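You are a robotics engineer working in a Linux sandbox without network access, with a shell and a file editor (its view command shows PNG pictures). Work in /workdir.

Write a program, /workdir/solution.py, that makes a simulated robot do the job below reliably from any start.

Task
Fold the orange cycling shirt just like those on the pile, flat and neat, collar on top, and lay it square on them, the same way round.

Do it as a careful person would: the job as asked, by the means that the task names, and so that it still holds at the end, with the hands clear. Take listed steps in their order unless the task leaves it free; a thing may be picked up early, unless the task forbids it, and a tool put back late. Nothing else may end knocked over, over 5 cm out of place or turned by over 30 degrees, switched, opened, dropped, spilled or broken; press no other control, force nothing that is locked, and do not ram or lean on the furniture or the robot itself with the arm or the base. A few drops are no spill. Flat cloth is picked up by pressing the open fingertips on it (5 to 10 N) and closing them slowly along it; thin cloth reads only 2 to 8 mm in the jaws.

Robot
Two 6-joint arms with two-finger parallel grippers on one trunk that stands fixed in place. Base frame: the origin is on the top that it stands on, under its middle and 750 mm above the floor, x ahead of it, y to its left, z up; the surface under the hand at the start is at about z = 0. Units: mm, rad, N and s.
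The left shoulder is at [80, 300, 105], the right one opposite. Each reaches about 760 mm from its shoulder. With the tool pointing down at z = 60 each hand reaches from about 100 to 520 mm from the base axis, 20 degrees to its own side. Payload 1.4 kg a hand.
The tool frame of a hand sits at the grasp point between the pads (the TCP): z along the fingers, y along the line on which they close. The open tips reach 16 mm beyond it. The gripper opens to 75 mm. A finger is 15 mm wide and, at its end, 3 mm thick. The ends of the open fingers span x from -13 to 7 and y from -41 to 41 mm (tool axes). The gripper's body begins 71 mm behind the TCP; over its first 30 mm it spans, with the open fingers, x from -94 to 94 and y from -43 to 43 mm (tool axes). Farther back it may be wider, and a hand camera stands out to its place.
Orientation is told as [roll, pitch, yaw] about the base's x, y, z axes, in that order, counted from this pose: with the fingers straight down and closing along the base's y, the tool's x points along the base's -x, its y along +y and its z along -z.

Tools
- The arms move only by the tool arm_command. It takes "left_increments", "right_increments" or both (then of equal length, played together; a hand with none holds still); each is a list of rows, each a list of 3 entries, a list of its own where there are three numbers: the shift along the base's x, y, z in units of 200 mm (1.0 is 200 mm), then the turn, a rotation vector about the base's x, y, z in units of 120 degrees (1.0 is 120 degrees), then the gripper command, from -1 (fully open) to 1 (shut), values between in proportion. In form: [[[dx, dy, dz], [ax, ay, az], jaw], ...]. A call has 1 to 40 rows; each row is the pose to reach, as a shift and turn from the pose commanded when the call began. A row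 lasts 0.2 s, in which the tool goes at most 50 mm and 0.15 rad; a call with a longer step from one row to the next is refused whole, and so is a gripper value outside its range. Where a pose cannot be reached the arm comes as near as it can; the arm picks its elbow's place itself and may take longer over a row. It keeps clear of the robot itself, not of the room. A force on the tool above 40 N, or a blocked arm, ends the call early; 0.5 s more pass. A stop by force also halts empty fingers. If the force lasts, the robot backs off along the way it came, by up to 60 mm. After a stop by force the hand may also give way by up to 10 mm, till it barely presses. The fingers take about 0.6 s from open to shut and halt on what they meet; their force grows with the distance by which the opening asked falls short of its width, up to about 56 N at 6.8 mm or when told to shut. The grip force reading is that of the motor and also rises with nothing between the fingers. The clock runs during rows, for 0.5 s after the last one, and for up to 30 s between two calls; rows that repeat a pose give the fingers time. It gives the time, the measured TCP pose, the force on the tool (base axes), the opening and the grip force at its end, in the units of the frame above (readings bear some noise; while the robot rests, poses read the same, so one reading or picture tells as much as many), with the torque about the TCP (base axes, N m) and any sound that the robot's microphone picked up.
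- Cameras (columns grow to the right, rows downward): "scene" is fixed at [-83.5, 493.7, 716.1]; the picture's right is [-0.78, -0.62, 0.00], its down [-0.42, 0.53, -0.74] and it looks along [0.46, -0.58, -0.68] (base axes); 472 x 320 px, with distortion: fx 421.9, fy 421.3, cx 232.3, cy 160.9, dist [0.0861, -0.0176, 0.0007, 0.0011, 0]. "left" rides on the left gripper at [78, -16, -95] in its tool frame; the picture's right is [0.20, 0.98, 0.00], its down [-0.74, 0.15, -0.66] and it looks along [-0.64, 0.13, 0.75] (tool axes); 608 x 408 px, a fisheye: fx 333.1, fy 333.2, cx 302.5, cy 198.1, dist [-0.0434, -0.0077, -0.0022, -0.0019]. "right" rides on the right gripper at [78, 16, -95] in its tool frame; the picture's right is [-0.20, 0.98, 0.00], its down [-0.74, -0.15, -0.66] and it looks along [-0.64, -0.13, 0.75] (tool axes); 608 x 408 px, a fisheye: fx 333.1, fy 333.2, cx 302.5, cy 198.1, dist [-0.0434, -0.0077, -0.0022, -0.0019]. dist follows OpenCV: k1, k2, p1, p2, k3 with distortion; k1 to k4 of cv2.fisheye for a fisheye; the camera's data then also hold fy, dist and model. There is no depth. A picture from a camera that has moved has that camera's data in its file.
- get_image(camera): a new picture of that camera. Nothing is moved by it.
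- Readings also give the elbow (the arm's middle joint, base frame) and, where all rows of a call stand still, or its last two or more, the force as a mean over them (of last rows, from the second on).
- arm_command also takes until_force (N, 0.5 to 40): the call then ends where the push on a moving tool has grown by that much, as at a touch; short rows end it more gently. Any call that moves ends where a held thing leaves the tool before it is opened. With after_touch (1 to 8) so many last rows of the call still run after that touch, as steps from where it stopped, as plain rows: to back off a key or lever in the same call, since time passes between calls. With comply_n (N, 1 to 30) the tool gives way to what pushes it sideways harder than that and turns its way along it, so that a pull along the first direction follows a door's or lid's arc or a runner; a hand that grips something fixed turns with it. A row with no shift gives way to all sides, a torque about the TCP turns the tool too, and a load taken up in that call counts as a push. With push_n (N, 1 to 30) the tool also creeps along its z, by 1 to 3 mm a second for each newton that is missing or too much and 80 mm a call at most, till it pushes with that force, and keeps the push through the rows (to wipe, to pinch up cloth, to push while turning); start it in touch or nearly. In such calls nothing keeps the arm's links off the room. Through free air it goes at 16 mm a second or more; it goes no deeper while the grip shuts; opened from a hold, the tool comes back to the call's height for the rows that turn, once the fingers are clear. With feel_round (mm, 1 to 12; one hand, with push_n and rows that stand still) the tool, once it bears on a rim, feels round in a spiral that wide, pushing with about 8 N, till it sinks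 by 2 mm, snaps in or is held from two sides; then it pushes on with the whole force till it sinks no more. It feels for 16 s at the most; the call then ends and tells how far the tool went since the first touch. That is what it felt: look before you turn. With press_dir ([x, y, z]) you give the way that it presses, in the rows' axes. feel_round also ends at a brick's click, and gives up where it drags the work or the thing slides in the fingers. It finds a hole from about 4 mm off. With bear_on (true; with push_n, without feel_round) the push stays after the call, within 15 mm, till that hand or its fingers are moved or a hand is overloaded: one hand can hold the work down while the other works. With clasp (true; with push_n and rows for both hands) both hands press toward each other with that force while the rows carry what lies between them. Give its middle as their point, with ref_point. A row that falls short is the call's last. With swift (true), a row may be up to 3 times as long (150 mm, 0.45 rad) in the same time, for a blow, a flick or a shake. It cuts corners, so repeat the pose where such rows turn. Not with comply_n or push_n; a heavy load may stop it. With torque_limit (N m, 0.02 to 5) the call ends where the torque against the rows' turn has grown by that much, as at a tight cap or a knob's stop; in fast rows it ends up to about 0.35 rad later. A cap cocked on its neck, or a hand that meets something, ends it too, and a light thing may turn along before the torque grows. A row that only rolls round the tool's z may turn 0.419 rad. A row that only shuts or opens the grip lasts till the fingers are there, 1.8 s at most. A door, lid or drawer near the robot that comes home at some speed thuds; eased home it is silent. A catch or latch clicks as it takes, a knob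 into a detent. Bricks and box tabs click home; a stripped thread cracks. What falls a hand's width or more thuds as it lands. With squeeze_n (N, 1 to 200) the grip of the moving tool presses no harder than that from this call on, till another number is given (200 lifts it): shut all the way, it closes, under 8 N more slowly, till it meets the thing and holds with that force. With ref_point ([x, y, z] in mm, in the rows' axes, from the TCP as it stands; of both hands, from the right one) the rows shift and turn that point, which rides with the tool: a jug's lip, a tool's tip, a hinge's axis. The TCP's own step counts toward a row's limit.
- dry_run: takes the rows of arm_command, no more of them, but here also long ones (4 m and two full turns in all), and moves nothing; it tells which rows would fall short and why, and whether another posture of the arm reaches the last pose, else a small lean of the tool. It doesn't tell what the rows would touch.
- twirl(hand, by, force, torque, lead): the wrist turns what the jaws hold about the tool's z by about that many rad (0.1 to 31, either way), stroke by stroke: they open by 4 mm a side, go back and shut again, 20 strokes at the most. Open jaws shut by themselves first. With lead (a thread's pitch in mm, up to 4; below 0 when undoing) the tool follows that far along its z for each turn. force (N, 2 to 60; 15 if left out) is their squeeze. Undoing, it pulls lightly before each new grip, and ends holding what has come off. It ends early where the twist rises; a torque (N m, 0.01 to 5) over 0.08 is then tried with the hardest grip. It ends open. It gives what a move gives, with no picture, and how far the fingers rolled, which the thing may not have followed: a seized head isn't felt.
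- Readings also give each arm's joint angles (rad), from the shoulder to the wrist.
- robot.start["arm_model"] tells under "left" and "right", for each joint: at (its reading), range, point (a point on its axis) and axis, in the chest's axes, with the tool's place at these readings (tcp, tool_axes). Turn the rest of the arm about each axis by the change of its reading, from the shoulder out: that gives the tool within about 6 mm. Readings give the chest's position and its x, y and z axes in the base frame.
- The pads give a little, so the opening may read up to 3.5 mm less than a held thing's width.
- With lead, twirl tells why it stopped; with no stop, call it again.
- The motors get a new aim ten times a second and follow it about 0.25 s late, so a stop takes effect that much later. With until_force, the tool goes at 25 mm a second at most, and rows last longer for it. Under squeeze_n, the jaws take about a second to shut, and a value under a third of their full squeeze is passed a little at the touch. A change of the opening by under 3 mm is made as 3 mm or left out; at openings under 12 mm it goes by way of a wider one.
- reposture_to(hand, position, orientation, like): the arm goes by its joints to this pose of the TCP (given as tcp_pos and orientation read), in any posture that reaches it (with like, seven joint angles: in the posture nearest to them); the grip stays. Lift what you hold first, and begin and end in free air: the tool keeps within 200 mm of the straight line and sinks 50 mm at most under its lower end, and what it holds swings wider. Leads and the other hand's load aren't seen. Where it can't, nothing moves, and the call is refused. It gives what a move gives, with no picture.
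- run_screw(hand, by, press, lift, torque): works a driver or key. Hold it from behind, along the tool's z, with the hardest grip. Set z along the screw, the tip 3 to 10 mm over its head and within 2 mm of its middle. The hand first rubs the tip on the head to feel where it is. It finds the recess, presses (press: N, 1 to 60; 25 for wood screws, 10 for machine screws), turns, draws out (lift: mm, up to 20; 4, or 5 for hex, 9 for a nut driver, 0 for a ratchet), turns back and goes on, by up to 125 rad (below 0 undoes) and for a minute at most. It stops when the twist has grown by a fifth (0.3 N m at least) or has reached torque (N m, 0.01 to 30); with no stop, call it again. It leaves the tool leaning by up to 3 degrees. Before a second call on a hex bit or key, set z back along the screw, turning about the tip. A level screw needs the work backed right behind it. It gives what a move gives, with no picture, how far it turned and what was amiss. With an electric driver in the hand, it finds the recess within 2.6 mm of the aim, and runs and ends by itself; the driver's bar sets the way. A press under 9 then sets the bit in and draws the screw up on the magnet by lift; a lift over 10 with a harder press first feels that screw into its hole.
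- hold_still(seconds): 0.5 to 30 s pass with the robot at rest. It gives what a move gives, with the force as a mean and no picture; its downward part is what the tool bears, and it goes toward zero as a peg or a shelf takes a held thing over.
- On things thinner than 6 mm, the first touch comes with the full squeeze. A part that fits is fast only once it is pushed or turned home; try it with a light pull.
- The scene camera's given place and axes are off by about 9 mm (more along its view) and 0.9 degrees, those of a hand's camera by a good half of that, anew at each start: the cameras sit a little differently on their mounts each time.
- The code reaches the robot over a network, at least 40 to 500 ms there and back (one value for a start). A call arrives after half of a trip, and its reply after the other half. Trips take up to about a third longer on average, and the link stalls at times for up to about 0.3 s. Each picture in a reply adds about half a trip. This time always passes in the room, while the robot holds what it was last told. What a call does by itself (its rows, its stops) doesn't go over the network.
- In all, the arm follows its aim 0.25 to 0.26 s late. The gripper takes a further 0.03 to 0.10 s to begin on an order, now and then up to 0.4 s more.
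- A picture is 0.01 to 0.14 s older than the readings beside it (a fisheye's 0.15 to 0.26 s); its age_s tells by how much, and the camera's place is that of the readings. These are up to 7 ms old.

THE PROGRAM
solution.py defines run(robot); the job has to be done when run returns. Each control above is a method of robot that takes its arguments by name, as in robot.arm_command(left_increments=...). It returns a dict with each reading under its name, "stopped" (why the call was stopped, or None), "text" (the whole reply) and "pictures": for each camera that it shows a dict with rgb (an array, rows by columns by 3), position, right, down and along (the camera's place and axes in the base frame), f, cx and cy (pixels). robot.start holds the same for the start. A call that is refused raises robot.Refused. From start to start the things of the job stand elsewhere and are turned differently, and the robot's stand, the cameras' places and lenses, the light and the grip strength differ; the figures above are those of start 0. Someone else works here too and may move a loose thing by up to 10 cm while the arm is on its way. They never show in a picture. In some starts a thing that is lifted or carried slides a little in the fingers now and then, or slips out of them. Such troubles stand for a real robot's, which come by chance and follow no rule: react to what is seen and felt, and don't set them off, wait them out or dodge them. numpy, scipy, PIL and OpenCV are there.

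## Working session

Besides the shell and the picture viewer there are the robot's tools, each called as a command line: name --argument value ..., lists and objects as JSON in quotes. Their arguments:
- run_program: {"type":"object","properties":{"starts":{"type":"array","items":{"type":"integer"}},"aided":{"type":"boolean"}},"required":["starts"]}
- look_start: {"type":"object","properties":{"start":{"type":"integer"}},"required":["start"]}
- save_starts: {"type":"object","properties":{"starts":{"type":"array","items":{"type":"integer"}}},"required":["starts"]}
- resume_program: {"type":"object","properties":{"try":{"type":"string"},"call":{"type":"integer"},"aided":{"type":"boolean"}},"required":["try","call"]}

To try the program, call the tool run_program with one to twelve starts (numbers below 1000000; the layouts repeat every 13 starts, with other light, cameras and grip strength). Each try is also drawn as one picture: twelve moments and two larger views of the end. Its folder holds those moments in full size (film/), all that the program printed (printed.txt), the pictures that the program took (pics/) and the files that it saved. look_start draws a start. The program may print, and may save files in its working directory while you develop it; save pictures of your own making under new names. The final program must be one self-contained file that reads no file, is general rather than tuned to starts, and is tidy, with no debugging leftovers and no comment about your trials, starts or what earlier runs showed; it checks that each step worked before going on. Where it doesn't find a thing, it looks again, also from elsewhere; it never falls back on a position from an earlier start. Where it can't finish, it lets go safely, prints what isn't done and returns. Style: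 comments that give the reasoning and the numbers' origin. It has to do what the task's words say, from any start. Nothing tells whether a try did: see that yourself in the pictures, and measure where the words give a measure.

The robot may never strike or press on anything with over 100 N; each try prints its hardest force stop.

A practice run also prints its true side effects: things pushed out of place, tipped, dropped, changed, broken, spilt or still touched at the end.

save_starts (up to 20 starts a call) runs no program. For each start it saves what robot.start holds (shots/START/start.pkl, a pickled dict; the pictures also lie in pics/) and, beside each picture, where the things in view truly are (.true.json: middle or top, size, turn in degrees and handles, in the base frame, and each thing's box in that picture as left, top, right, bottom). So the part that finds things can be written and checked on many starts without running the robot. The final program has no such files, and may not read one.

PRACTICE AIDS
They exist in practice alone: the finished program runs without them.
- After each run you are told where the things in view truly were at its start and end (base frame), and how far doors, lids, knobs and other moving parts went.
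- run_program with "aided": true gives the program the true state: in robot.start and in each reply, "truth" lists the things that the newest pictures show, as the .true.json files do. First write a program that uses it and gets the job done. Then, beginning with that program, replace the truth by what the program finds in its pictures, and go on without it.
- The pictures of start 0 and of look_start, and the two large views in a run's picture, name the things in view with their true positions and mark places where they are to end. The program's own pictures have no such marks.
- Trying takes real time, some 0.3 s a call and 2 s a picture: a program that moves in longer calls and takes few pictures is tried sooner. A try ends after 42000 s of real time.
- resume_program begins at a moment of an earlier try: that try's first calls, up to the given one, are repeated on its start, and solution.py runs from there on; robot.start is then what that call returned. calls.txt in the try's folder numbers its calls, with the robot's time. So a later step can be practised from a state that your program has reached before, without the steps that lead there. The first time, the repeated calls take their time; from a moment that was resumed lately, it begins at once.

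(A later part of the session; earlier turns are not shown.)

```bash
cd /workdir && cat src/d_job.py
```

```text
# ---------------------------------------------------------------- handling cloth

P = dict(vh=76, wide=8, apex=0.58, bulge=15, swing=(0.15, 0.4, 0.65, 0.88), sleeve_iron=20, push=10, slide_push=8,
         hem_apex=0.5, hem_open=30, hem_in=17, hem_inset=19, hem_short=29, hem_shift=5, hem_z=18, hem_iron=24, hem_step=35, hem_mirror=1,
         fold_open=44, fold_in=8, fold_inset=26, tilt=0.13, over=85, lay_pow=1.5, lay_back=20, lay_short=33, drop=12, lay_iron=16, lay_step=18,
         spread=2, aim_u=-5, push_z=5)

RING = np.array([toward(a) for a in np.arange(0, 6.2, 0.5)])
ONE_PLY = 1.55      # mm; a doubled ply reads 1.3 in the jaws, the shirt's two plies 2.4 or more


def arc(start, end, headings, height, z_end, shares, bulge=(0, 0)):
    """Goals that turn a flap over. Cloth does not stretch, so the tips must stay inside the half
    circle about the crease."""
    return [aim_at(start + (end - start) * f + np.sin(np.pi * f) * np.asarray(bulge),
                   10 + (z_end - 10) * f + (height - (10 + z_end) / 2) * np.sin(np.pi * f)**0.8,
                   headings[0] + (headings[1] - headings[0]) * f) for f in (*shares, 1.0)]


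def mirror(point, a, b):
    d = unit(np.subtract(b, a))
    return 2 * (a + d * ((np.asarray(point) - a) @ d)) - point


def part(ways, first, last=None):
    return {arm: postures[first:last] for arm, postures in ways.items()}


def step_of(ways, i):
    return {arm: way[i] for arm, way in ways.items()}


def level(shifts):
    return np.pad(np.atleast_2d(shifts), ((0, 0), (0, 1)))


def amend(ways, i, shifts):
    for arm, q in shifted(step_of(ways, i), level(shifts)).items():
        ways[arm][i] = q


def pressing(postures, newtons):
    return {arm: arm.pressed(q, newtons) for arm, q in postures.items()}


def hover(grips, opening):
    """Brings the open fingertips 55 mm over their grips. Of two hands, the one that is high
    over the work goes first."""
    over = shifted(grips, [0, 0, 55], True)
    high = shifted(over, [0, 0, 55])
    for arm in sorted(grips, key=lambda arm: -arm.tip()[0][2]):
        arm.travel(high[arm], opening=opening)
    if move(through(over), 40, opening):
        raise Trouble("a hand could not get down to the table")
    note("hover", *grips)


def set_down(grips):
    """Lowers the fingertips till they touch. Returns by how much each is higher than planned."""
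    depths = np.array([[0, 0, arm.tip(q)[0][2] - arm.lowest(q) - 4] for arm, q in grips.items()])
    # The table may be 10 mm higher than the readings have it, so the last 21 mm go at a third of the speed.
    high, low = (shifted(grips, depths + [0, 0, z], True) for z in (21, 0))
    move({arm: np.linspace(high[arm], low[arm], 5) for arm in grips}, 16, touching=True)
    return [[0, 0, arm.tip()[0][2] - arm.tip(q)[0][2]] for arm, q in grips.items()]


def pinch(grips, opening):
    """Presses the hovering fingertips on the cloth, closes them slowly and lifts a little.
    Tells whether each hand has more than one ply."""
    touch = shifted(grips, set_down(grips), True)
    rows = through(*(pressing(touch, P['push'] + 0.6 * (-1)**i) for i in range(15)))
    move(rows, 16, [opening] * 2 + list(np.linspace(opening, 0, 13)[1:]) + [0], touching=True)
    note("shut", *grips)
    move(through(shifted(grips, [0, 0, 24], True)), 14, 0)
    note("pinched", *grips)
    return holding(grips, ONE_PLY)


def holding(arms, least=0.5):
    return all(arm.read("finger_gap") > least for arm in arms)


def aimed(arms):
    return {arm: arm.aimed_posture() for arm in arms}


def rise(arms):
    """Up to 120 mm at least, from where a quick move clears the pile; two hands also draw apart."""
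    now = aimed(arms)
    tips = np.array([arm.tip(q)[0] for arm, q in now.items()])
    up = np.outer(np.maximum(45, 120 - tips[:, 2]), [0, 0, 1])
    move(through(shifted(now, up / 2), shifted(now, up + (tips - tips.mean(0)) * [0.25, 0.25, 0])), 35)


def let_go(arms, forward=(0, 0), opening=30, iron=0):
    """Opens while moving on by `forward` (one for all hands, or one each), so that no finger rakes
    the flap back, strokes it flat for another `iron` mm and rises."""
    now, forward = aimed(arms), level(forward)
    clear = forward + iron * np.array([unit(f) for f in forward])
    steps = [shifted(now, by) for by in (forward / 2, forward, clear, clear + [0, 0, 14])]
    move(through(*steps), 15, [opening / 2] + [opening] * 3)
    rise(arms)


def put_back(ways, reached):
    """Goes back the way the hands came, which lays the cloth as it was, and lets go."""
    if any(holding([arm]) for arm in ways):
        move({arm: way[reached:0:-1] + [shifted({arm: way[0]}, [0, 0, 12])[arm]] for arm, way in ways.items()}, 25, 0)
        # If that way is barred, the cloth is let down where it hangs.
        move(through(shifted(aimed(ways), [0, 0, min(0, 75 - next(iter(ways)).tip()[0][2])])), 25, 0)
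    let_go(ways)


def carry(ways, step, first=1, last=None, swift=False):
    """Moves held cloth along a part of the ways, or puts it back if a hand loses it. Tells which."""
    arm = next(iter(ways))
    for _ in range(3):
        stopped = move(part(ways, first, last), step, 0, swift=swift)
        if not stopped and holding(ways):
            return True
        first += int(np.argmin([np.linalg.norm(arm.tip(q)[0] - arm.tip()[0]) for q in ways[arm][first:last]]))
        note("stopped", stopped, first)
        if not holding(ways):
            break
    put_back(ways, first)
    return False


def displacement(arm, expected, z, centre, radius):
    """How far the cloth's edges round `centre` lie from the expected ones, as a hovering hand's own
    camera sees them, or None if they are not there at all."""
    seen = arm.picture().edges_near(centre, radius, z)[::3]
    if len(seen) < 12:
        note("inplace", arm.hand, len(seen))
        return None
    tree = cKDTree(expected)
    # The small second term keeps the shift along a straight edge, which cannot be seen, at zero.
    fit = least_squares(lambda d: np.r_[tree.query(seen - d + 100)[0], 0.3 * (d - 100)], [100.0, 100.0], loss="cauchy", f_scale=4, diff_step=0.01)
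    note("inplace", arm.hand, len(seen), fit.x - 100, float(np.median(fit.fun[:-2])))
    return fit.x - 100 if np.median(fit.fun[:-2]) < 5 and np.linalg.norm(fit.x - 100) < 28 else None


def trailed(arms, collar, outline):
    """Where the strip's collar end has trailed to, as each hand's own camera sees it: a frame for
    each hand, or None. `outline` is that end's edge, in the frame `collar` where it is expected."""
    seen = [collar.local(arm.picture().edges_near(collar.world([-10, 0]), 170, 4))[::3] for arm in arms]
    seen, tree = [points[points[:, 0] < 95] for points in seen], cKDTree(outline)

    def frames(x):
        return [Frame(x[:2] + own, x[2]) for own in x[3:].reshape(2, 2)]

    def misfit(x):
        # The strip swings about its hem, and the cameras disagree by a few mm only.
        return np.r_[np.concatenate([tree.query(f.local(points))[0] for f, points in zip(frames(x), seen)]),
                     0.1 * x[0], 0.2 * (x[1] + 400 * x[2]), 0.8 * x[3:]]

    fit = min((least_squares(lambda x: misfit(x - 100), 100 + np.r_[u, v, -v / 400, 0, 0, 0, 0], loss="cauchy", f_scale=4, diff_step=[0.01, 0.01, 5e-5] + [0.01] * 4,
                             x_scale=[1, 1, 0.01, 1, 1, 1, 1], max_nfev=30) for u in (-15, 15) for v in (-25, 0, 25)), key=lambda fit: fit.cost)
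    good = np.sum(fit.fun[:-6] < 4)
    note("trailed", [len(points) for points in seen], good, fit.x - 100)
    return [collar.moved(f.origin, f.angle) for f in frames(fit.x - 100)] if good > 25 and np.abs(fit.x[:2] - 100).max() < 55 else None


def end_grips(outline, frame, depth, inset):
    """Where the hands pinch the end of this outline that lies ahead in the frame, the left one
    first: so deep in from that end, and so far from its corners if that leaves them room."""
    local = frame.local(outline)
    across = local[local[:, 0] > local[:, 0].max() - 60, 1]
    middle, half = (across.max() + across.min()) / 2, max(np.ptp(across) / 2 - inset, 62)
    note("corners", float(middle), float(half))
    return frame.world([(end_at(local, v, 1) - depth, v) for v in (middle + half, middle - half)]), half


def jaw_turn(arm, places, angles):
    """By how much the jaws must be turned off these bearings to pinch at these places. They have to be
    level, so a far hand can only lean about the line on which they close, and only with its wrist
    outward. It reaches 455 mm upright and, with that line across its reach, 85 mm more."""
    needed = np.arcsin(np.clip((arm.reach(places) - 460) / 85, 0, 1))
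    off = arm.side * wrap(angles - bearing((places - arm.base).T))
    return arm.side * np.where(needed > 0, np.clip(needed - off, 0, np.pi / 2), 0)


# ---------------------------------------------------------------- making room

def placed(shape, origins, angles):
    """The shape's points for each of these origins and angles; a shape for each will do too."""
    c, s = np.cos(angles)[:, None], np.sin(angles)[:, None]
    shape = np.asarray(shape, float)
    return origins[:, None] + np.stack([c * shape[..., 0] - s * shape[..., 1], s * shape[..., 0] + c * shape[..., 1]], -1)


def candidates(xs, ys, degrees):
    x, y, a = (g.ravel() for g in np.meshgrid(xs, ys, np.radians(degrees)))
    return np.c_[x, y], a


def only(frame):
    return frame.origin[None], np.array([frame.angle])


def rim(length, width):
    corners = box(length, width)
    return along_line(np.vstack([corners, corners[:1]]), 45)


def walked(frame, steps, share=1.0):
    """Where the strip is after a share of these steps: the u at which it is pressed, the u about
    which it turns, how far it is drawn along and by how much it turns."""
    _, pivot, far, by = steps.T
    by = share * by
    ahead = share * far * np.sinc(by / 2 / np.pi) * toward(frame.angle + by / 2)
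    return frame.origin + (np.outer(frame.axes[0], pivot) + ahead - pivot * toward(frame.angle + by)).T, frame.angle + by


def best_step(frame, kinds, outcomes, cost):
    """The first of the one or two steps of these kinds that lead where `cost` is least, their own
    effort included, or None if it is best to stay."""
    plans = [(cost(*only(frame))[0], None)]
    ends, turns, efforts = outcomes(frame)
    for kind, end, angle, effort, left in zip(kinds, ends, turns, efforts, cost(ends, turns)):
        if np.isfinite(effort):
            then_ends, then_turns, then = outcomes(Frame(end, angle))
            plans.append((effort + min(left, 12 + (then + cost(then_ends, then_turns)).min()), kind))
    note("steps", float(plans[0][0]), float(min(p[0] for p in plans)))
    return min(plans, key=lambda p: p[0])[1]


def pushed(pile, origins, angles, pushes, share=1.0, gap=0.0):
    """Where the pile and the fingertips are after a share of these pushes (bearing in the pile's frame,
    length, curvature). The fingers slip along its side, so it only goes ahead and in curves, like a cart."""
    way, far, bend = pushes.T
    by = share * far * bend
    chord = share * far * np.sinc(by / 2 / np.pi)
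    origins = placed(np.c_[chord, 0 * chord][:, None], origins, angles + way + by / 2)[:, 0]
    # Friction resists a curve with the force times 6000 mm^2 (between the values for a slab that bears
    # evenly and at its corners) times the curvature; the fingertips stand that far off the middle.
    depth = np.where(np.abs(np.cos(way)) > 0.5, pile.length, pile.width) / 2 + 10 + gap
    return origins, angles + by, placed(np.c_[-depth, -6000 * bend][:, None], origins, angles + way + by)[:, 0]


class Job:
    def __init__(self, robot):
        self.robot = robot
        left, right = self.arms = [Arm(robot, hand) for hand in HANDS]
        left.other, right.other = right, left
        self.last = self.frame = self.shirt = self.pile = self.table = self.outline = self.packet = self.home = None
        self.doubted = False

    # ------------------------------------------------------------ choosing arms

    def alone(self, arm):
        arm.other.park()
        self.last = arm
        return arm

    def one_hand(self, ways, level=1, flipping=0):
        """The postures of the arm that goes one of these ways with least strain."""
        plans = [plan({arm: way}, level, flipping) for arm in self.arms for way in ways
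                 if max(arm.reach(goal[0][:2]) for goal in way) < 700]
        postures, cost = min(plans, key=lambda p: p[1] - 3 * (self.last in p[0]), default=(None, np.inf))
        if cost > 60:
            raise Trouble("the cloth is out of reach")
        note("plan", postures, cost)
        self.alone(*postures)
        return postures

    def two_hands(self, ways):
        """Both arms' postures for two ways side by side, the left one first."""
        postures, cost = plan(dict(zip(self.arms, ways)))
        note("plan", postures, cost)
        if cost > 75:
            raise Trouble("the cloth is out of the two hands' reach")
        return postures

    def strain(self, u, origins, angles, far=490, near=220):
        """By how many mm two hands side by side, at this u in each of these frames, are outside the zone
        where they hardly need to lean: not too far, nor too near their own bases, the other arm's base or
        the mast, and with the right arm not swung outward."""
        grips = np.moveaxis(placed([(u, 70), (u, -70)], origins, angles), 1, 0)
        x, y = (grips[1] - self.arms[1].base).T
        excess = [-y - 0.1 * x]
        for arm, grip in zip(self.arms, grips):
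            excess += [arm.reach(grip) - far, near - arm.reach(grip), near - 30 - arm.other.reach(grip), near - 50 - np.hypot(*grip.T)]
        return np.linalg.norm(np.maximum(excess, 0), axis=0)

    def post_distance(self, points):
        """Distance from the mast or the nearer arm's base, which are all about 35 mm in radius."""
        return np.min([np.hypot(*points.T).T] + [arm.reach(points) for arm in self.arms], axis=0)

    # ------------------------------------------------------------ looking

    def look(self, region, side=0):
        arm = min(self.arms, key=lambda arm: arm.reach(region.mean(0)) - 120 * (arm is self.last))
        return self.alone(arm).look(region, side)

    def find_shirt(self, hint):
        """A view of the flat shirt and its rough frame, from over the hint or else from elsewhere."""
        for middle in [hint] + [(350, y) for y in (0, -280, 280)]:
            view = self.look(middle + 250 * RING)
            points = view.shirt_outline(2.5)
            if len(points) > 200:
                frame, misfit = find_flat_shirt(points)
                note("found", len(points), float(misfit))
                if misfit < 25:
                    return view, frame
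        raise Trouble("the orange shirt was not found")

    def survey(self):
        """Measures the flat shirt, and by it the arms' errors, then the pile and the table."""
        views = [View(self.robot.start["pictures"][arm.hand], arm) for arm in self.arms]
< truncated lines 313-523 >
...   hem = square_up(self.outline[u > 0.55 * length], self.frame.moved([length - 20, 0]))
        local = hem.local(self.outline)
        left, right = side_lines(local[u > 0.55 * length])
        half = max((left[1] - right[1]) / 2 - P['hem_inset'], 62)
        pull = self.hem_strain(*only(collar))[1][0]
        helds = [hem.world([end_at(local, arm.side * half, 1) - P['hem_in'], arm.side * half]) for arm in self.arms]
        far = collar.local(helds)[:, 0].mean()
        note("strip", collar.origin, float(np.degrees(collar.angle)), *collar.seen(hem), float(half), pull, [int(np.degrees(jaw_turn(a, h, hem.angle))) for a, h in zip(self.arms, helds)])
        ways = []
        for arm, held in zip(self.arms, helds):
            askew = float(jaw_turn(arm, held, hem.angle))
            # Closing along the strip, the inner finger has itself drawn it on by half the opening.
            own = hem.local(held)[0] - hem.local(helds)[:, 0].mean() + P['hem_open'] / 2 * (1 - np.cos(askew))
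            drawn, target = collar.world([(far + own + pull, arm.side * half), (pull - 5 + P['hem_short'], arm.side * half + P['hem_shift'])])
            headings = collar.angle + askew, collar.angle - P['hem_mirror'] * askew
            ways.append([aim_at(held, 2, hem.angle + askew), aim_at(drawn - (pull - 3) * collar.axes[0], 24, headings[0]), aim_at(drawn, 22, headings[0])]
                        + arc(drawn, target, headings, P['hem_apex'] * length / 2, P['hem_z'], (0.1, 0.3, 0.55, 0.8, 0.93)))
        return ways, collar, pull - 5

    def fold_in_half(self):
        """Pinches the hem by its corners, draws the strip straight and lays the hem on the shoulders."""
        ways, collar, drawn = self.hem_ways()
        ways, outline = self.two_hands(ways), collar.local(self.outline)
        if not (self.take(ways, P['hem_open'], self.outline, 4, (1, 1, 1, 0.7, 0.4)) and carry(ways, 20, 1, 3)):
            return False
        self.frame = collar = collar.moved([drawn, 0])
        if not carry(ways, P['hem_step'], 3, 7):
            return False
        note("apex", *ways)
        # Just short of the shoulders, the hands look where those have got to.
        frames = trailed(self.arms, collar, outline[outline[:, 0] < 150])
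        if frames:
            for i in (7, 8):
                tips = [arm.tip(ways[arm][i])[0][:2] for arm in self.arms]
                amend(ways, i, [f.world(collar.local(tip)) - tip for f, tip in zip(frames, tips)])
            collar = frames[0]
        if not carry(ways, 20, 7):
            return False
        note("laid", *ways)
        let_go(ways, -15 * collar.axes[0], 18, P['hem_iron'])
        self.packet = Packet(collar.moved([100, 0]), 0, 0)
        return True

    # ------------------------------------------------------------ stacking

    def lay_strain(self, origins, angles):
        """`strain` over a pile that stands so, from where the hanging shirt touches it to where the hands let go."""
        half = self.pile.length / 2
        return self.strain(half - 15, origins, angles, 510) + self.strain(-half - 10, origins, angles, 500, 185)

    def best_push(self, cost, shirt=None):
        """The push that best brings the pile toward a place that `cost` finds good, clear of the shirt,
        or None if the pile is best left alone."""
        pile = self.pile
        kinds = np.array(list(itertools.product(np.arange(4) * np.pi / 2, np.r_[30:120:15, 120:400:30], np.arange(-3, 3.1, 1) / 1000)))

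        def outcomes(frame):
            fine = np.ones(len(kinds), bool)
            for share, gap in ((0, 30), (0.5, 0), (1, 0)):
                ends, turns, tips = pushed(pile, frame.origin[None], np.full(len(kinds), frame.angle), kinds, share, gap)
                fine &= np.abs(np.min([arm.reach(tips) for arm in self.arms], axis=0) - 375) < 165
                corners = placed(box(pile.length, pile.width), ends, turns)
                fine &= self.table.margin(corners).min(1) > 10 * (share > 0) - 10
                if shirt:
                    fine &= (shirt.distance(corners).min(1) > 25) & (shirt.distance(ends) > pile.width / 2 + 25) & (shirt.distance(tips) > 60)
            return ends, turns, np.where(fine, 8 + 0.04 * kinds[:, 1] + 1500 * np.abs(kinds[:, 2]), np.inf)

        return best_step(pile.frame, kinds, outcomes, cost)

    def push_pile(self, kind):
        """Pushes the pile by its lowest shirt's edge. The fingertips must stay under the bulge of that edge
        and yet off the table, so they feel for the table first and are set right in height every 70 mm."""
        pile, start = self.pile, only(self.pile.frame)
        way, frames = [], []
        for share, gap in [(0, 30), (0, 12)] + [(s, 0) for s in np.linspace(0, 1, int(np.ceil(kind[1] / 70)) + 1)[1:]]:
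            (end,), (angle,), (tip,) = pushed(pile, *start, kind[None], share, gap)
            ahead = toward(angle + kind[0])
            way.append(aim_at(tip, 0, bearing(ahead) - np.pi / 2, 0.4 * ahead))
            frames.append(Frame(end, angle))
        note("goal", kind * [2 / np.pi, 1, 1000], end, float(np.degrees(wrap(angle))))
        # The fingers' edge on the camera's side is the steep one; the other would shove the upper shirts.
        ways = self.one_hand([way], len(way), 40)
        (arm, postures), = ways.items()
        first = step_of(ways, 0)
        hover(shifted(first, [0, 0, 25]), 74)
        move(through(pressing(shifted(first, set_down(first), True), 6)), 16, touching=True)
        height = np.clip(arm.lowest(), -10, 12) + P['push_z']
        move(through(shifted(first, [0, 0, height + 12], True)), 16)
        lift = height
        for q, frame in zip(postures[1:], frames[1:]):
            pile.frame = frame
            stopped = move(through(shifted({arm: q}, [0, 0, lift + arm.tip(q)[0][2] - arm.lowest(q)], True)), 18, touching=True)
            if stopped or np.linalg.norm((arm.tip()[0] - arm.tip(q)[0])[:2]) > 25:
                break
            note("pushing", float(height), float(arm.lowest()), float(lift))
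            # A force from below tells that the tips scrape, whatever their height reads.
            lift += 3 if arm.read("wrist_force")[2] > 5 else np.clip(0.7 * (height - arm.lowest()), -4, 4)
        back = shifted({arm: arm.posture()}, at(-25 * ahead, 8))
        move(through(back, shifted(back, [0, 0, 110])), 30)

    def pile_in_reach(self):
        note('laystrain', self.lay_strain(*only(self.pile.frame)))
        return self.lay_strain(*only(self.pile.frame))[0] < P.get('lay_ok', 110)

    def draw_pile_near(self):
        """Brings the pile within both hands' reach, if it is not."""
        for _ in range(5):
            self.watch_pile()
            kind = None if self.pile_in_reach() else self.best_push(self.lay_strain, self.packet)
            if kind is None:
                return
            self.home = self.home or self.pile.frame
            self.push_pile(kind)
        raise Trouble("the pile could not be brought within reach")

    def put_pile_back(self):
        """Pushes the pile home, following it by the shirt on top."""
        def away(origins, angles):
            return np.linalg.norm(origins - self.home.origin, axis=1) + 90 * np.abs(wrap(angles - self.home.angle))

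        stacked, under = self.packet.height > 0, self.packet.frame.seen(self.pile.frame)
        for _ in range(5):
            kind = None if away(*only(self.pile.frame))[0] < 26 else self.best_push(away, None if stacked else self.packet)
            if kind is None:
                break
            self.push_pile(kind)
            if stacked:
                self.packet.frame = self.pile.frame
                self.watch_packet()
                self.pile.frame = self.packet.frame.moved(*under)
            else:
                self.watch_pile()
        note("home", *self.home.seen(self.pile.frame))
        if away(*only(self.pile.frame))[0] > 70:
            raise Trouble("the pile is not back in its place")

    def turn_round(self):
        """Turns the folded shirt fold first to the robot, on a free place that both hands reach. Hanging
        from there and laid down away from the robot, it comes to lie the other side up, as the pile does."""
        packet = self.packet
        # A far pile will be drawn to the middle, on its own side; the shirt makes room for that.
        pile = self.pile.frame if self.pile_in_reach() else Frame([330, 90 * np.sign(self.pile.frame.origin[1])], 0)
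        radius = np.hypot(packet.length, packet.width) / 2
        origins, angles = candidates(np.arange(250, 480, 10), np.arange(-300, 301, 10), np.arange(-30, 41, 5))
        room = np.minimum(self.table.margin(origins) + 10, self.pile.distance(origins, pile) - 20)
        cost = (self.strain(-packet.length / 2, origins, angles, 450, 250) + 5 * np.maximum(radius - room, 0)
                + 0.1 * np.linalg.norm(origins - packet.frame.origin, axis=1) + 30 * np.abs(wrap(angles - pile.angle)))
        goal = Frame(origins[np.argmin(cost)], angles[np.argmin(cost)] + np.pi)
        note("goal", goal.origin, float(np.degrees(goal.angle)), float(cost.min()))
        least = wrap(goal.angle - packet.frame.angle)
        paths = [[packet.frame.between(goal, min(1, 1.5 * s), swing * s) for s in np.linspace(0, 1, 7)]
                 for swing in (least, least - 2 * np.pi * np.sign(least)) if abs(swing) < 3.9]
        self.slide(paths, 6, (np.pi / 2, np.pi / 4, -np.pi / 4, 0))
        packet.frame = goal

    def lay_ways(self, aim):
        packet, height = self.packet, self.pile.height
        corners, half = end_grips(self.outline, packet.frame, P['fold_in'], P['fold_inset'])
        fold = Frame(corners.mean(0), bearing(corners[0] - corners[1]) - np.pi / 2)
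        facing = np.sign(np.cos(fold.angle - aim.angle))
        swing = wrap(aim.angle - fold.angle + (facing < 0) * np.pi)
        hang, end = packet.length - P['lay_short'], packet.length / 2 - P['lay_short']
        edge = np.array([-self.pile.length / 2 - 4 - P['aim_u'], height])
        top, first, lifted = height + hang + 28, edge[0] - P['lay_back'], fold.moved([-0.3 * hang, 0])
        # Down in front of the pile, then round its near edge, ever farther from it.
        near, last = hang - P['over'], np.array([end, height + P['drop']]) - edge
        curve = [(first, height + near)]
        for s in (0.25, 0.45, 0.65, 0.8, 0.92, 1):
            angle, radius = s * np.arctan2(*last), near + (np.linalg.norm(last) - near) * s**P['lay_pow']
            curve.append(edge + radius * np.array([np.sin(angle), np.cos(angle)]))
        ways = []
        for side in (facing, -facing):
            v = side * (half + P['spread'])
            way = [aim_at(fold.world([0, side * half]), packet.height - 1 + P['fold_open'] / 2 * P['tilt'], fold.angle, [-P['tilt'], -0.25 * side] @ fold.axes)]
            steps = [(fold.between(lifted, s**1.5, 0), packet.height + 20 + (top - packet.height - 20) * s) for s in (0.15, 0.55, 1)]
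            steps += [(lifted.between(aim.moved([first, 0]), s, swing * s), top) for s in (0.33, 0.67, 1)]
            steps += [(Frame(aim.world([u, 0]), fold.angle + swing), z) for u, z in curve]
            ways.append(way + [aim_at(f.world([0, v]), z, f.angle, -0.25 * side * f.axes[1]) for f, z in steps])
        return ways

    def pile_has_moved(self):
        """Whether a hand over the pile sees bare table along a line 20 mm inside the pile's edge."""
        pile, views = self.pile, [arm.picture() for arm in self.arms]
        line = pile.frame.world(rim(pile.length - 60, pile.width - 40))
        shares = [np.mean(view.bare(line, pile.height - 5) & view.shows(line, pile.height - 5)) for view in views]
        note("bare", np.array(shares))
        return max(shares) > 0.15

    def lay(self, aim):
        """Lifts the folded shirt by the corners of its fold and lays it on the pile, in the frame `aim`."""
        packet = self.packet
        ways = self.two_hands(self.lay_ways(aim))
        if not (self.take(ways, P['fold_open'], self.outline, packet.height + 9, (1, 1, 0.5)) and carry(ways, 28, 1, 4) and carry(ways, 22, 4, 7)):
            return False
        if self.pile_has_moved():
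            put_back(ways, 6)
            return False
        if not carry(ways, P['lay_step'], 7):
            return False
        note("laid", *ways)
        let_go(ways, 16 * aim.axes[0], 34, P['lay_iron'])
        self.packet = Packet(aim, packet.length, packet.width, self.pile.height)
        return True

    def misfit(self):
        """By how much the shirt's edges miss the pile's at the most."""
        local, pile = self.pile.frame.local(self.outline), self.pile
        ends = [end_at(local, v, way) - way * pile.length / 2 for way in (-1, 1) for v in (-50, 50)]
        sides = [end_at(local[:, ::-1], u, way) - way * pile.width / 2 for way in (-1, 1) for u in (-70, 0, 80)]
        note("misfit", np.round(ends), np.round(sides), *self.pile.frame.seen(self.packet.frame))
        return np.abs(ends + sides).max()

    def stack(self):
        for _ in range(4):
            self.draw_pile_near()
            self.watch_packet()
            if self.lay(self.pile.frame.moved([P['aim_u'], 0])):
                break
        else:
            raise Trouble("the folded shirt could not be lifted")
        self.watch_packet()
        self.misfit()

    def fold_sides(self):
        folded = []
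        for side in (1, -1):
            for attempt in range(4):
                self.fold_sleeve(side, attempt)
                self.watch(folded + [side])
                if (side * self.frame.local(self.outline)[:, 1]).max() < self.pile.width / 2 + 50:
                    break
                self.watch(folded)
            else:
                raise Trouble("a sleeve could not be folded in")
            folded.append(side)

    def fold_hem(self):
        for _ in range(4):
            if not self.walk_strip():
                break
            self.watch((1, -1))
        for _ in range(4):
            if self.fold_in_half():
                break
            self.watch((1, -1))
        else:
            raise Trouble("the hem could not be pinched")
        self.watch_packet()
        if self.packet.length > self.pile.length + 60 or self.packet.width > self.pile.width + 60:
            raise Trouble("the half fold did not come out")

    def run(self):
        self.survey()
        self.fold_sides()
        self.fold_hem()
        self.watch_pile()
        self.turn_round()
        self.stack()

    def tidy_up(self):
        for arm in self.arms:
            if arm.tip()[0][2] < 90:
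                let_go([arm])
        if self.home:
            self.put_pile_back()
        for arm in self.arms:
            arm.park()


def run(robot):
    job = Job(robot)
    for step in (job.run, job.tidy_up):
        try:
            step()
        except Exception as trouble:
            note("trouble")
            print("Not done:", trouble)
```

```bash
cd /workdir && sed -n 305,530p src/d_job.py
```

```text
                note("found", len(points), float(misfit))
                if misfit < 25:
                    return view, frame
        raise Trouble("the orange shirt was not found")

    def survey(self):
        """Measures the flat shirt, and by it the arms' errors, then the pile and the table."""
        views = [View(self.robot.start["pictures"][arm.hand], arm) for arm in self.arms]
        seen = np.vstack([view.shirt_outline(2.5) for view in views])
        hint = np.clip(np.median(seen, axis=0), [330, -260], [430, 260]) if len(seen) else np.array([350.0, 0])
        for _ in range(3):
            view, frame = self.find_shirt(hint)
            views.append(view)
            outline = frame.world(along_line(Shirt().outline, 60))
            for arm in (view.arm, view.arm.other):
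                self.alone(arm)
                if arm is not view.arm:
                    views.append(arm.look(outline))
                first = np.sign(arm.posture()[5])
                # One view from low down, with the wrist as it is when it pinches.
                middle = frame.world([200, 0]) - arm.base
                out = np.clip((np.linalg.norm(middle) - 420) / 400, 0, 0.6)
                arm.travel(np.array([-arm.side * bearing(middle), 0.1 + out, 1.5 - out, 1.43, np.pi / 2, 0]))
                views.append(arm.picture())
                views.append(arm.look(outline, -first))
            self.frame, self.shirt, misfit = calibrate(views, frame)
            note("calibrated", self, misfit)
            if misfit < 2:
                break
            # The views disagree, as they do if someone has moved the shirt in between.
            views = []
            for arm in self.arms:
                arm.offsets, arm.mount = np.zeros((2, 6))
        else:
            raise Trouble("the orange shirt does not lie flat and still")
        self.find_pile(views)
        self.table = Table(views, self.pile)
        note("table", self)

    def find_pile(self, views):
        """Looks where the views hint at a pile, then all over the table, and adds its views to them."""
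        places, tried = [(300, y) for y in (0, 250, -250, 480, -480)] + [(500, y) for y in (200, -200)], []
        for _ in range(10):
            hints = [np.median(view.on_plane(rays, 30), axis=0) for view in views[::-1] if view.shut
                     for rays, _ in pile_edges(view) if len(rays) > 100]
            fresh = [np.array(p, float) for p in hints + places if p[0] > 120 and min(arm.reach(p) for arm in self.arms) < 560
                     and all(np.linalg.norm(p - old) > 60 for old in tried)]
            if not fresh:
                break
            tried.append(fresh[0])
            views.append(self.look(fresh[0] + 190 * RING))
            rays = pile_edge(views[-1], 30)
            if rays is not None:
                middle = fit_packet(views[-1].on_plane(rays, 30))[0].origin
                views.append(self.last.look(middle + 170 * RING, -np.sign(self.last.posture()[5])))
                other = pile_edge(views[-1], 30)
                if other is not None:
                    height = pile_height(views[-2:], (rays, other), self.shirt)
                    self.pile = Packet(*fit_packet(views[-1].on_plane(other, height - 10))[:3], height)
                    for arm in self.arms:
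                        arm.pile = self.pile
                    note("pile", self)
                    return
        raise Trouble("the pile of folded shirts was not found")

    def watch_pile(self):
        for radius in (170, 280):
            view = self.look(self.pile.frame.origin + radius * RING)
            rays = pile_edge(view, self.pile.height - 10)
            if rays is not None:
                self.pile.frame = fit_packet(view.on_plane(rays, self.pile.height - 10))[0]
                note("pile", self, view)
                return
        raise Trouble("the pile is no longer to be seen")

    def see_shirt(self, region, z):
        """Finds the whole outline of the orange cloth, if need be from elsewhere."""
        side, middle = 0, region.mean(0)
        for wider in (1, 1.2, 1.6):
            view = self.look(middle + wider * (region - middle), side)
            edge = view.shirt_edge()
            if edge is not None:
                self.outline = view.on_plane(edge[0][edge[1]], z)
                if edge[1].mean() > 0.8 or wider > 1.5:
                    return view
                middle = (self.outline.min(0) + self.outline.max(0)) / 2
                region = region - region.mean(0) + middle
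            side = -np.sign(self.last.posture()[5])
        raise Trouble("the orange shirt is no longer to be seen")

    def watch(self, folded=()):
        """Looks at the shirt from above and brings its frame up to date. The marks are the edges that
        folding leaves in place: collar, mid-hem and any unfolded side."""
        shirt = self.shirt
        across = [0] + [side * (150 if side in folded else 260) for side in (1, -1)]
        view = self.see_shirt(self.frame.world([(u, v) for u in (-30, 120, 280, shirt.length + 20) for v in across]), 4)
        marks = [along_line(np.vstack([shirt.half[3::-1], shirt.half[1:4] * [1, -1]]), 3),
                 along_line([(shirt.length, -60), (shirt.length, 60)], 6)]
        marks += [along_line(shirt.half[4:] * [1, side], 25) for side in (1, -1) if side not in folded]
        self.frame, share = follow(self.frame, np.vstack(marks), self.outline, view)
        note("watch", self, view, share)

    def watch_packet(self):
        packet = self.packet
        view = self.see_shirt(packet.frame.origin + 170 * RING, packet.height + 9)
        self.packet = fit_box(self.outline, packet.frame)
        self.packet.height = packet.height
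        note("packet", self, view)

    # ------------------------------------------------------------ folding

    def take(self, ways, opening, expected, z=4, shares=(1, 0.5)):
        """Pinches the cloth at the start of the ways, or else leaves it and says so. Each hand first
        makes up for what its camera and its readings show it to be off."""
        grips = step_of(ways, 0)
        hover(grips, opening)
        shifts = [displacement(arm, expected, z, arm.tip()[0][:2], 120) for arm in grips]
        # Someone may have moved the cloth. If a fresh look has just confirmed its place, that counts.
        self.doubted = all(shift is None for shift in shifts) and not self.doubted
        if self.doubted:
            rise(ways)
            return False
        shifts = np.array([(0 if shift is None else shift) + limit((arm.tip(q)[0] - arm.tip()[0])[:2], 10)
                           for shift, (arm, q) in zip(shifts, grips.items())])
        ways.update({arm: [q] + ways[arm][1:] for arm, q in shifted(grips, level(shifts), True).items()})
        for i, share in enumerate(shares, 1):
            amend(ways, i, share * shifts)
        grips = step_of(ways, 0)
        move(through(shifted(grips, [0, 0, 32], True)), 30)
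        if not pinch(grips, opening):
            move(through(shifted(grips, [0, 0, 12])), 14)
            let_go(ways, opening=opening)
            return False
        return True

    def fold_sleeve(self, side, attempt):
        """Pinches a sleeve by its cuff and swings it, and the shirt's side with it, over the back."""
        f, cuff = self.frame, self.shirt.cuff * [1, side]
        inward = -side * normal(unit(cuff[1] - cuff[0]))
        crease = np.array([(0, side * (self.pile.width / 2 + P['wide'])), (self.shirt.length, side * P['vh'])])
        held = cuff.mean(0) + 20 * inward + (0, 0, 14, -14)[attempt] * unit(cuff[1] - cuff[0])
        outward = mirror(held + inward, *crease) - mirror(held, *crease)
        target = mirror(held, *crease) + 22 * outward
        heading = f.angle + bearing(inward)
        way = arc(f.world(held), f.world(target), (heading, heading + wrap(bearing(-outward) - bearing(inward))),
                  P['apex'] * np.linalg.norm(target - held) / 2, 14, P['swing'], P['bulge'] * f.axes[0])
        ways = self.one_hand([[aim_at(f.world(held), 2, heading)] + way])
        if not (self.take(ways, 30, f.world(along_line(self.shirt.outline, 1))) and carry(ways, 125, 1, -1, True) and carry(ways, 20, len(way))):
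            return False
        note("laid", *ways)
        let_go(ways, -15 * outward @ f.axes, 24, P['sleeve_iron'])
        return True

    def slide(self, paths, z, firsts):
        """Slides the cloth with two fingertips pressed on it, through the frames of one of these paths,
        with the jaws at one of the angles `firsts` to them."""
        ways = [[aim_at(f.origin, z, f.angle + first) for f in path] for path in paths for first in firsts]
        ways = self.one_hand(ways, 9)
        (arm, way), = ways.items()
        hover({arm: way[0]}, 74)
        higher = set_down({arm: way[0]})
        steps = [shifted({arm: q}, higher, True) for q in way]
        move(through(*(pressing(step, P['slide_push']) for step in steps[:1] + steps)), 16, touching=True)
        note("laid", arm)
        # The soft wrist trails its aim; making up for that at the end brings the load to its goal.
        tip, tool = arm.tip()
        wanted, wanted_tool = arm.tip(steps[-1][arm])
        heading = 2 * bearing(wanted_tool[:, 1]) - bearing(tool[:, 1])
        beyond = solve({arm: (wanted + at(limit((wanted - tip)[:2], 25), 0), heading, wanted_tool[:, 2])}, steps[-1], True)[0]
        move(through(pressing(beyond, P['slide_push'])), 10, touching=True)
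        here = {arm: arm.posture()}
        move(through(pressing(here, P['slide_push'] / 2), shifted(here, [0, 0, 25]), shifted(here, [0, 0, 110])), 30)

    def hem_strain(self, origins, angles):
        """`strain` for folding a strip whose collar lies so, and how far the hands then best draw it
        away from the robot between pinching its hem and folding."""
        hem, pulls = self.shirt.length - P['hem_in'], np.arange(10, 111, 10)
        later = [self.strain(hem + pull, origins, angles, 590) + self.strain(pull + P['hem_short'] - 20 - P['hem_iron'], origins, angles, 540, 190)
                 + 0.05 * pull for pull in pulls]
        askew = sum(np.abs(jaw_turn(arm, placed([(hem, arm.side * 70)], origins, angles)[:, 0], angles)) for arm in self.arms)
        return self.strain(hem, origins, angles, 510) + 25 * askew + np.min(later, axis=0), pulls[np.argmin(later, axis=0)]

    def walk_strip(self):
        """Takes a step toward a free place where both hands reach both ends of the strip, if that is
        worth it. Slid by its middle it would buckle, so it is swung and drawn by one end at a time,
        about the place where the table's friction lets it turn of itself."""
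        f, length = self.frame, self.shirt.length
        edge = rim(length + 10, 185) + [length / 2 - 8, 0]
        kinds = np.array([(press, pivot, np.sign(press - pivot) * far, by) for press, pivot in ((120, 350), (310, 78))
                          for far in range(0, 161, 20) for by in np.radians(np.arange(-45, 46, 5))])

        def outcomes(frame):
            fine = np.min([arm.reach(frame.world(kinds[:, :1] * [1, 0])) for arm in self.arms], axis=0) < 490
            for share in (0.35, 0.7, 1):
                ends, turns = walked(frame, kinds, share)
                points = placed(edge, ends, turns)
                fine &= (self.table.margin(points).min(1) > 0) & (self.pile.distance(points).min(1) > 25)
                fine &= self.post_distance(points).min(1) > 55
            return ends, turns, np.where(fine, 28 + 0.04 * np.abs(kinds[:, 2]) + 20 * np.abs(kinds[:, 3]), np.inf)

        def cost(origins, angles):
            return self.hem_strain(origins, angles)[0] + np.maximum(50 - self.pile.distance(placed(edge, origins, angles)).min(1), 0)

        kind = best_step(f, kinds, outcomes, cost)
        if kind is None:
            return False
        path = [Frame(*(x[0] for x in walked(f, kind[None], share))) for share in np.linspace(0, 1, 5)]
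        note("goal", kind * [1, 1, 1, 57.3], path[-1].origin, float(np.degrees(path[-1].angle)))
        self.slide([[frame.moved([kind[0], 0]) for frame in path]], 4, (0, 0.5, -0.5, np.pi / 2))
        self.frame = path[-1]
        return True

    def hem_ways(self):
        """The hands' ways for the half fold, the collar's frame and how far it is drawn along. A slide
        may leave the strip bent, so each end is measured for itself."""
        u, length = self.frame.local(self.outline)[:, 0], self.shirt.length
        collar = square_up(self.outline[u < 0.55 * length], self.frame)
        collar = collar.moved([end_at(collar.local(self.outline), 0, -1), 0])
        hem = square_up(self.outline[u > 0.55 * length], self.frame.moved([length - 20, 0]))
        local = hem.local(self.outline)
        left, right = side_lines(local[u > 0.55 * length])
        half = max((left[1] - right[1]) / 2 - P['hem_inset'], 62)
        pull = self.hem_strain(*only(collar))[1][0]
        helds = [hem.world([end_at(local, arm.side * half, 1) - P['hem_in'], arm.side * half]) for arm in self.arms]
        far = collar.local(helds)[:, 0].mean()
        note("strip", collar.origin, float(np.degrees(collar.angle)), *collar.seen(hem), float(half), pull, [int(np.degrees(jaw_turn(a, h, hem.angle))) for a, h in zip(self.arms, helds)])
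```

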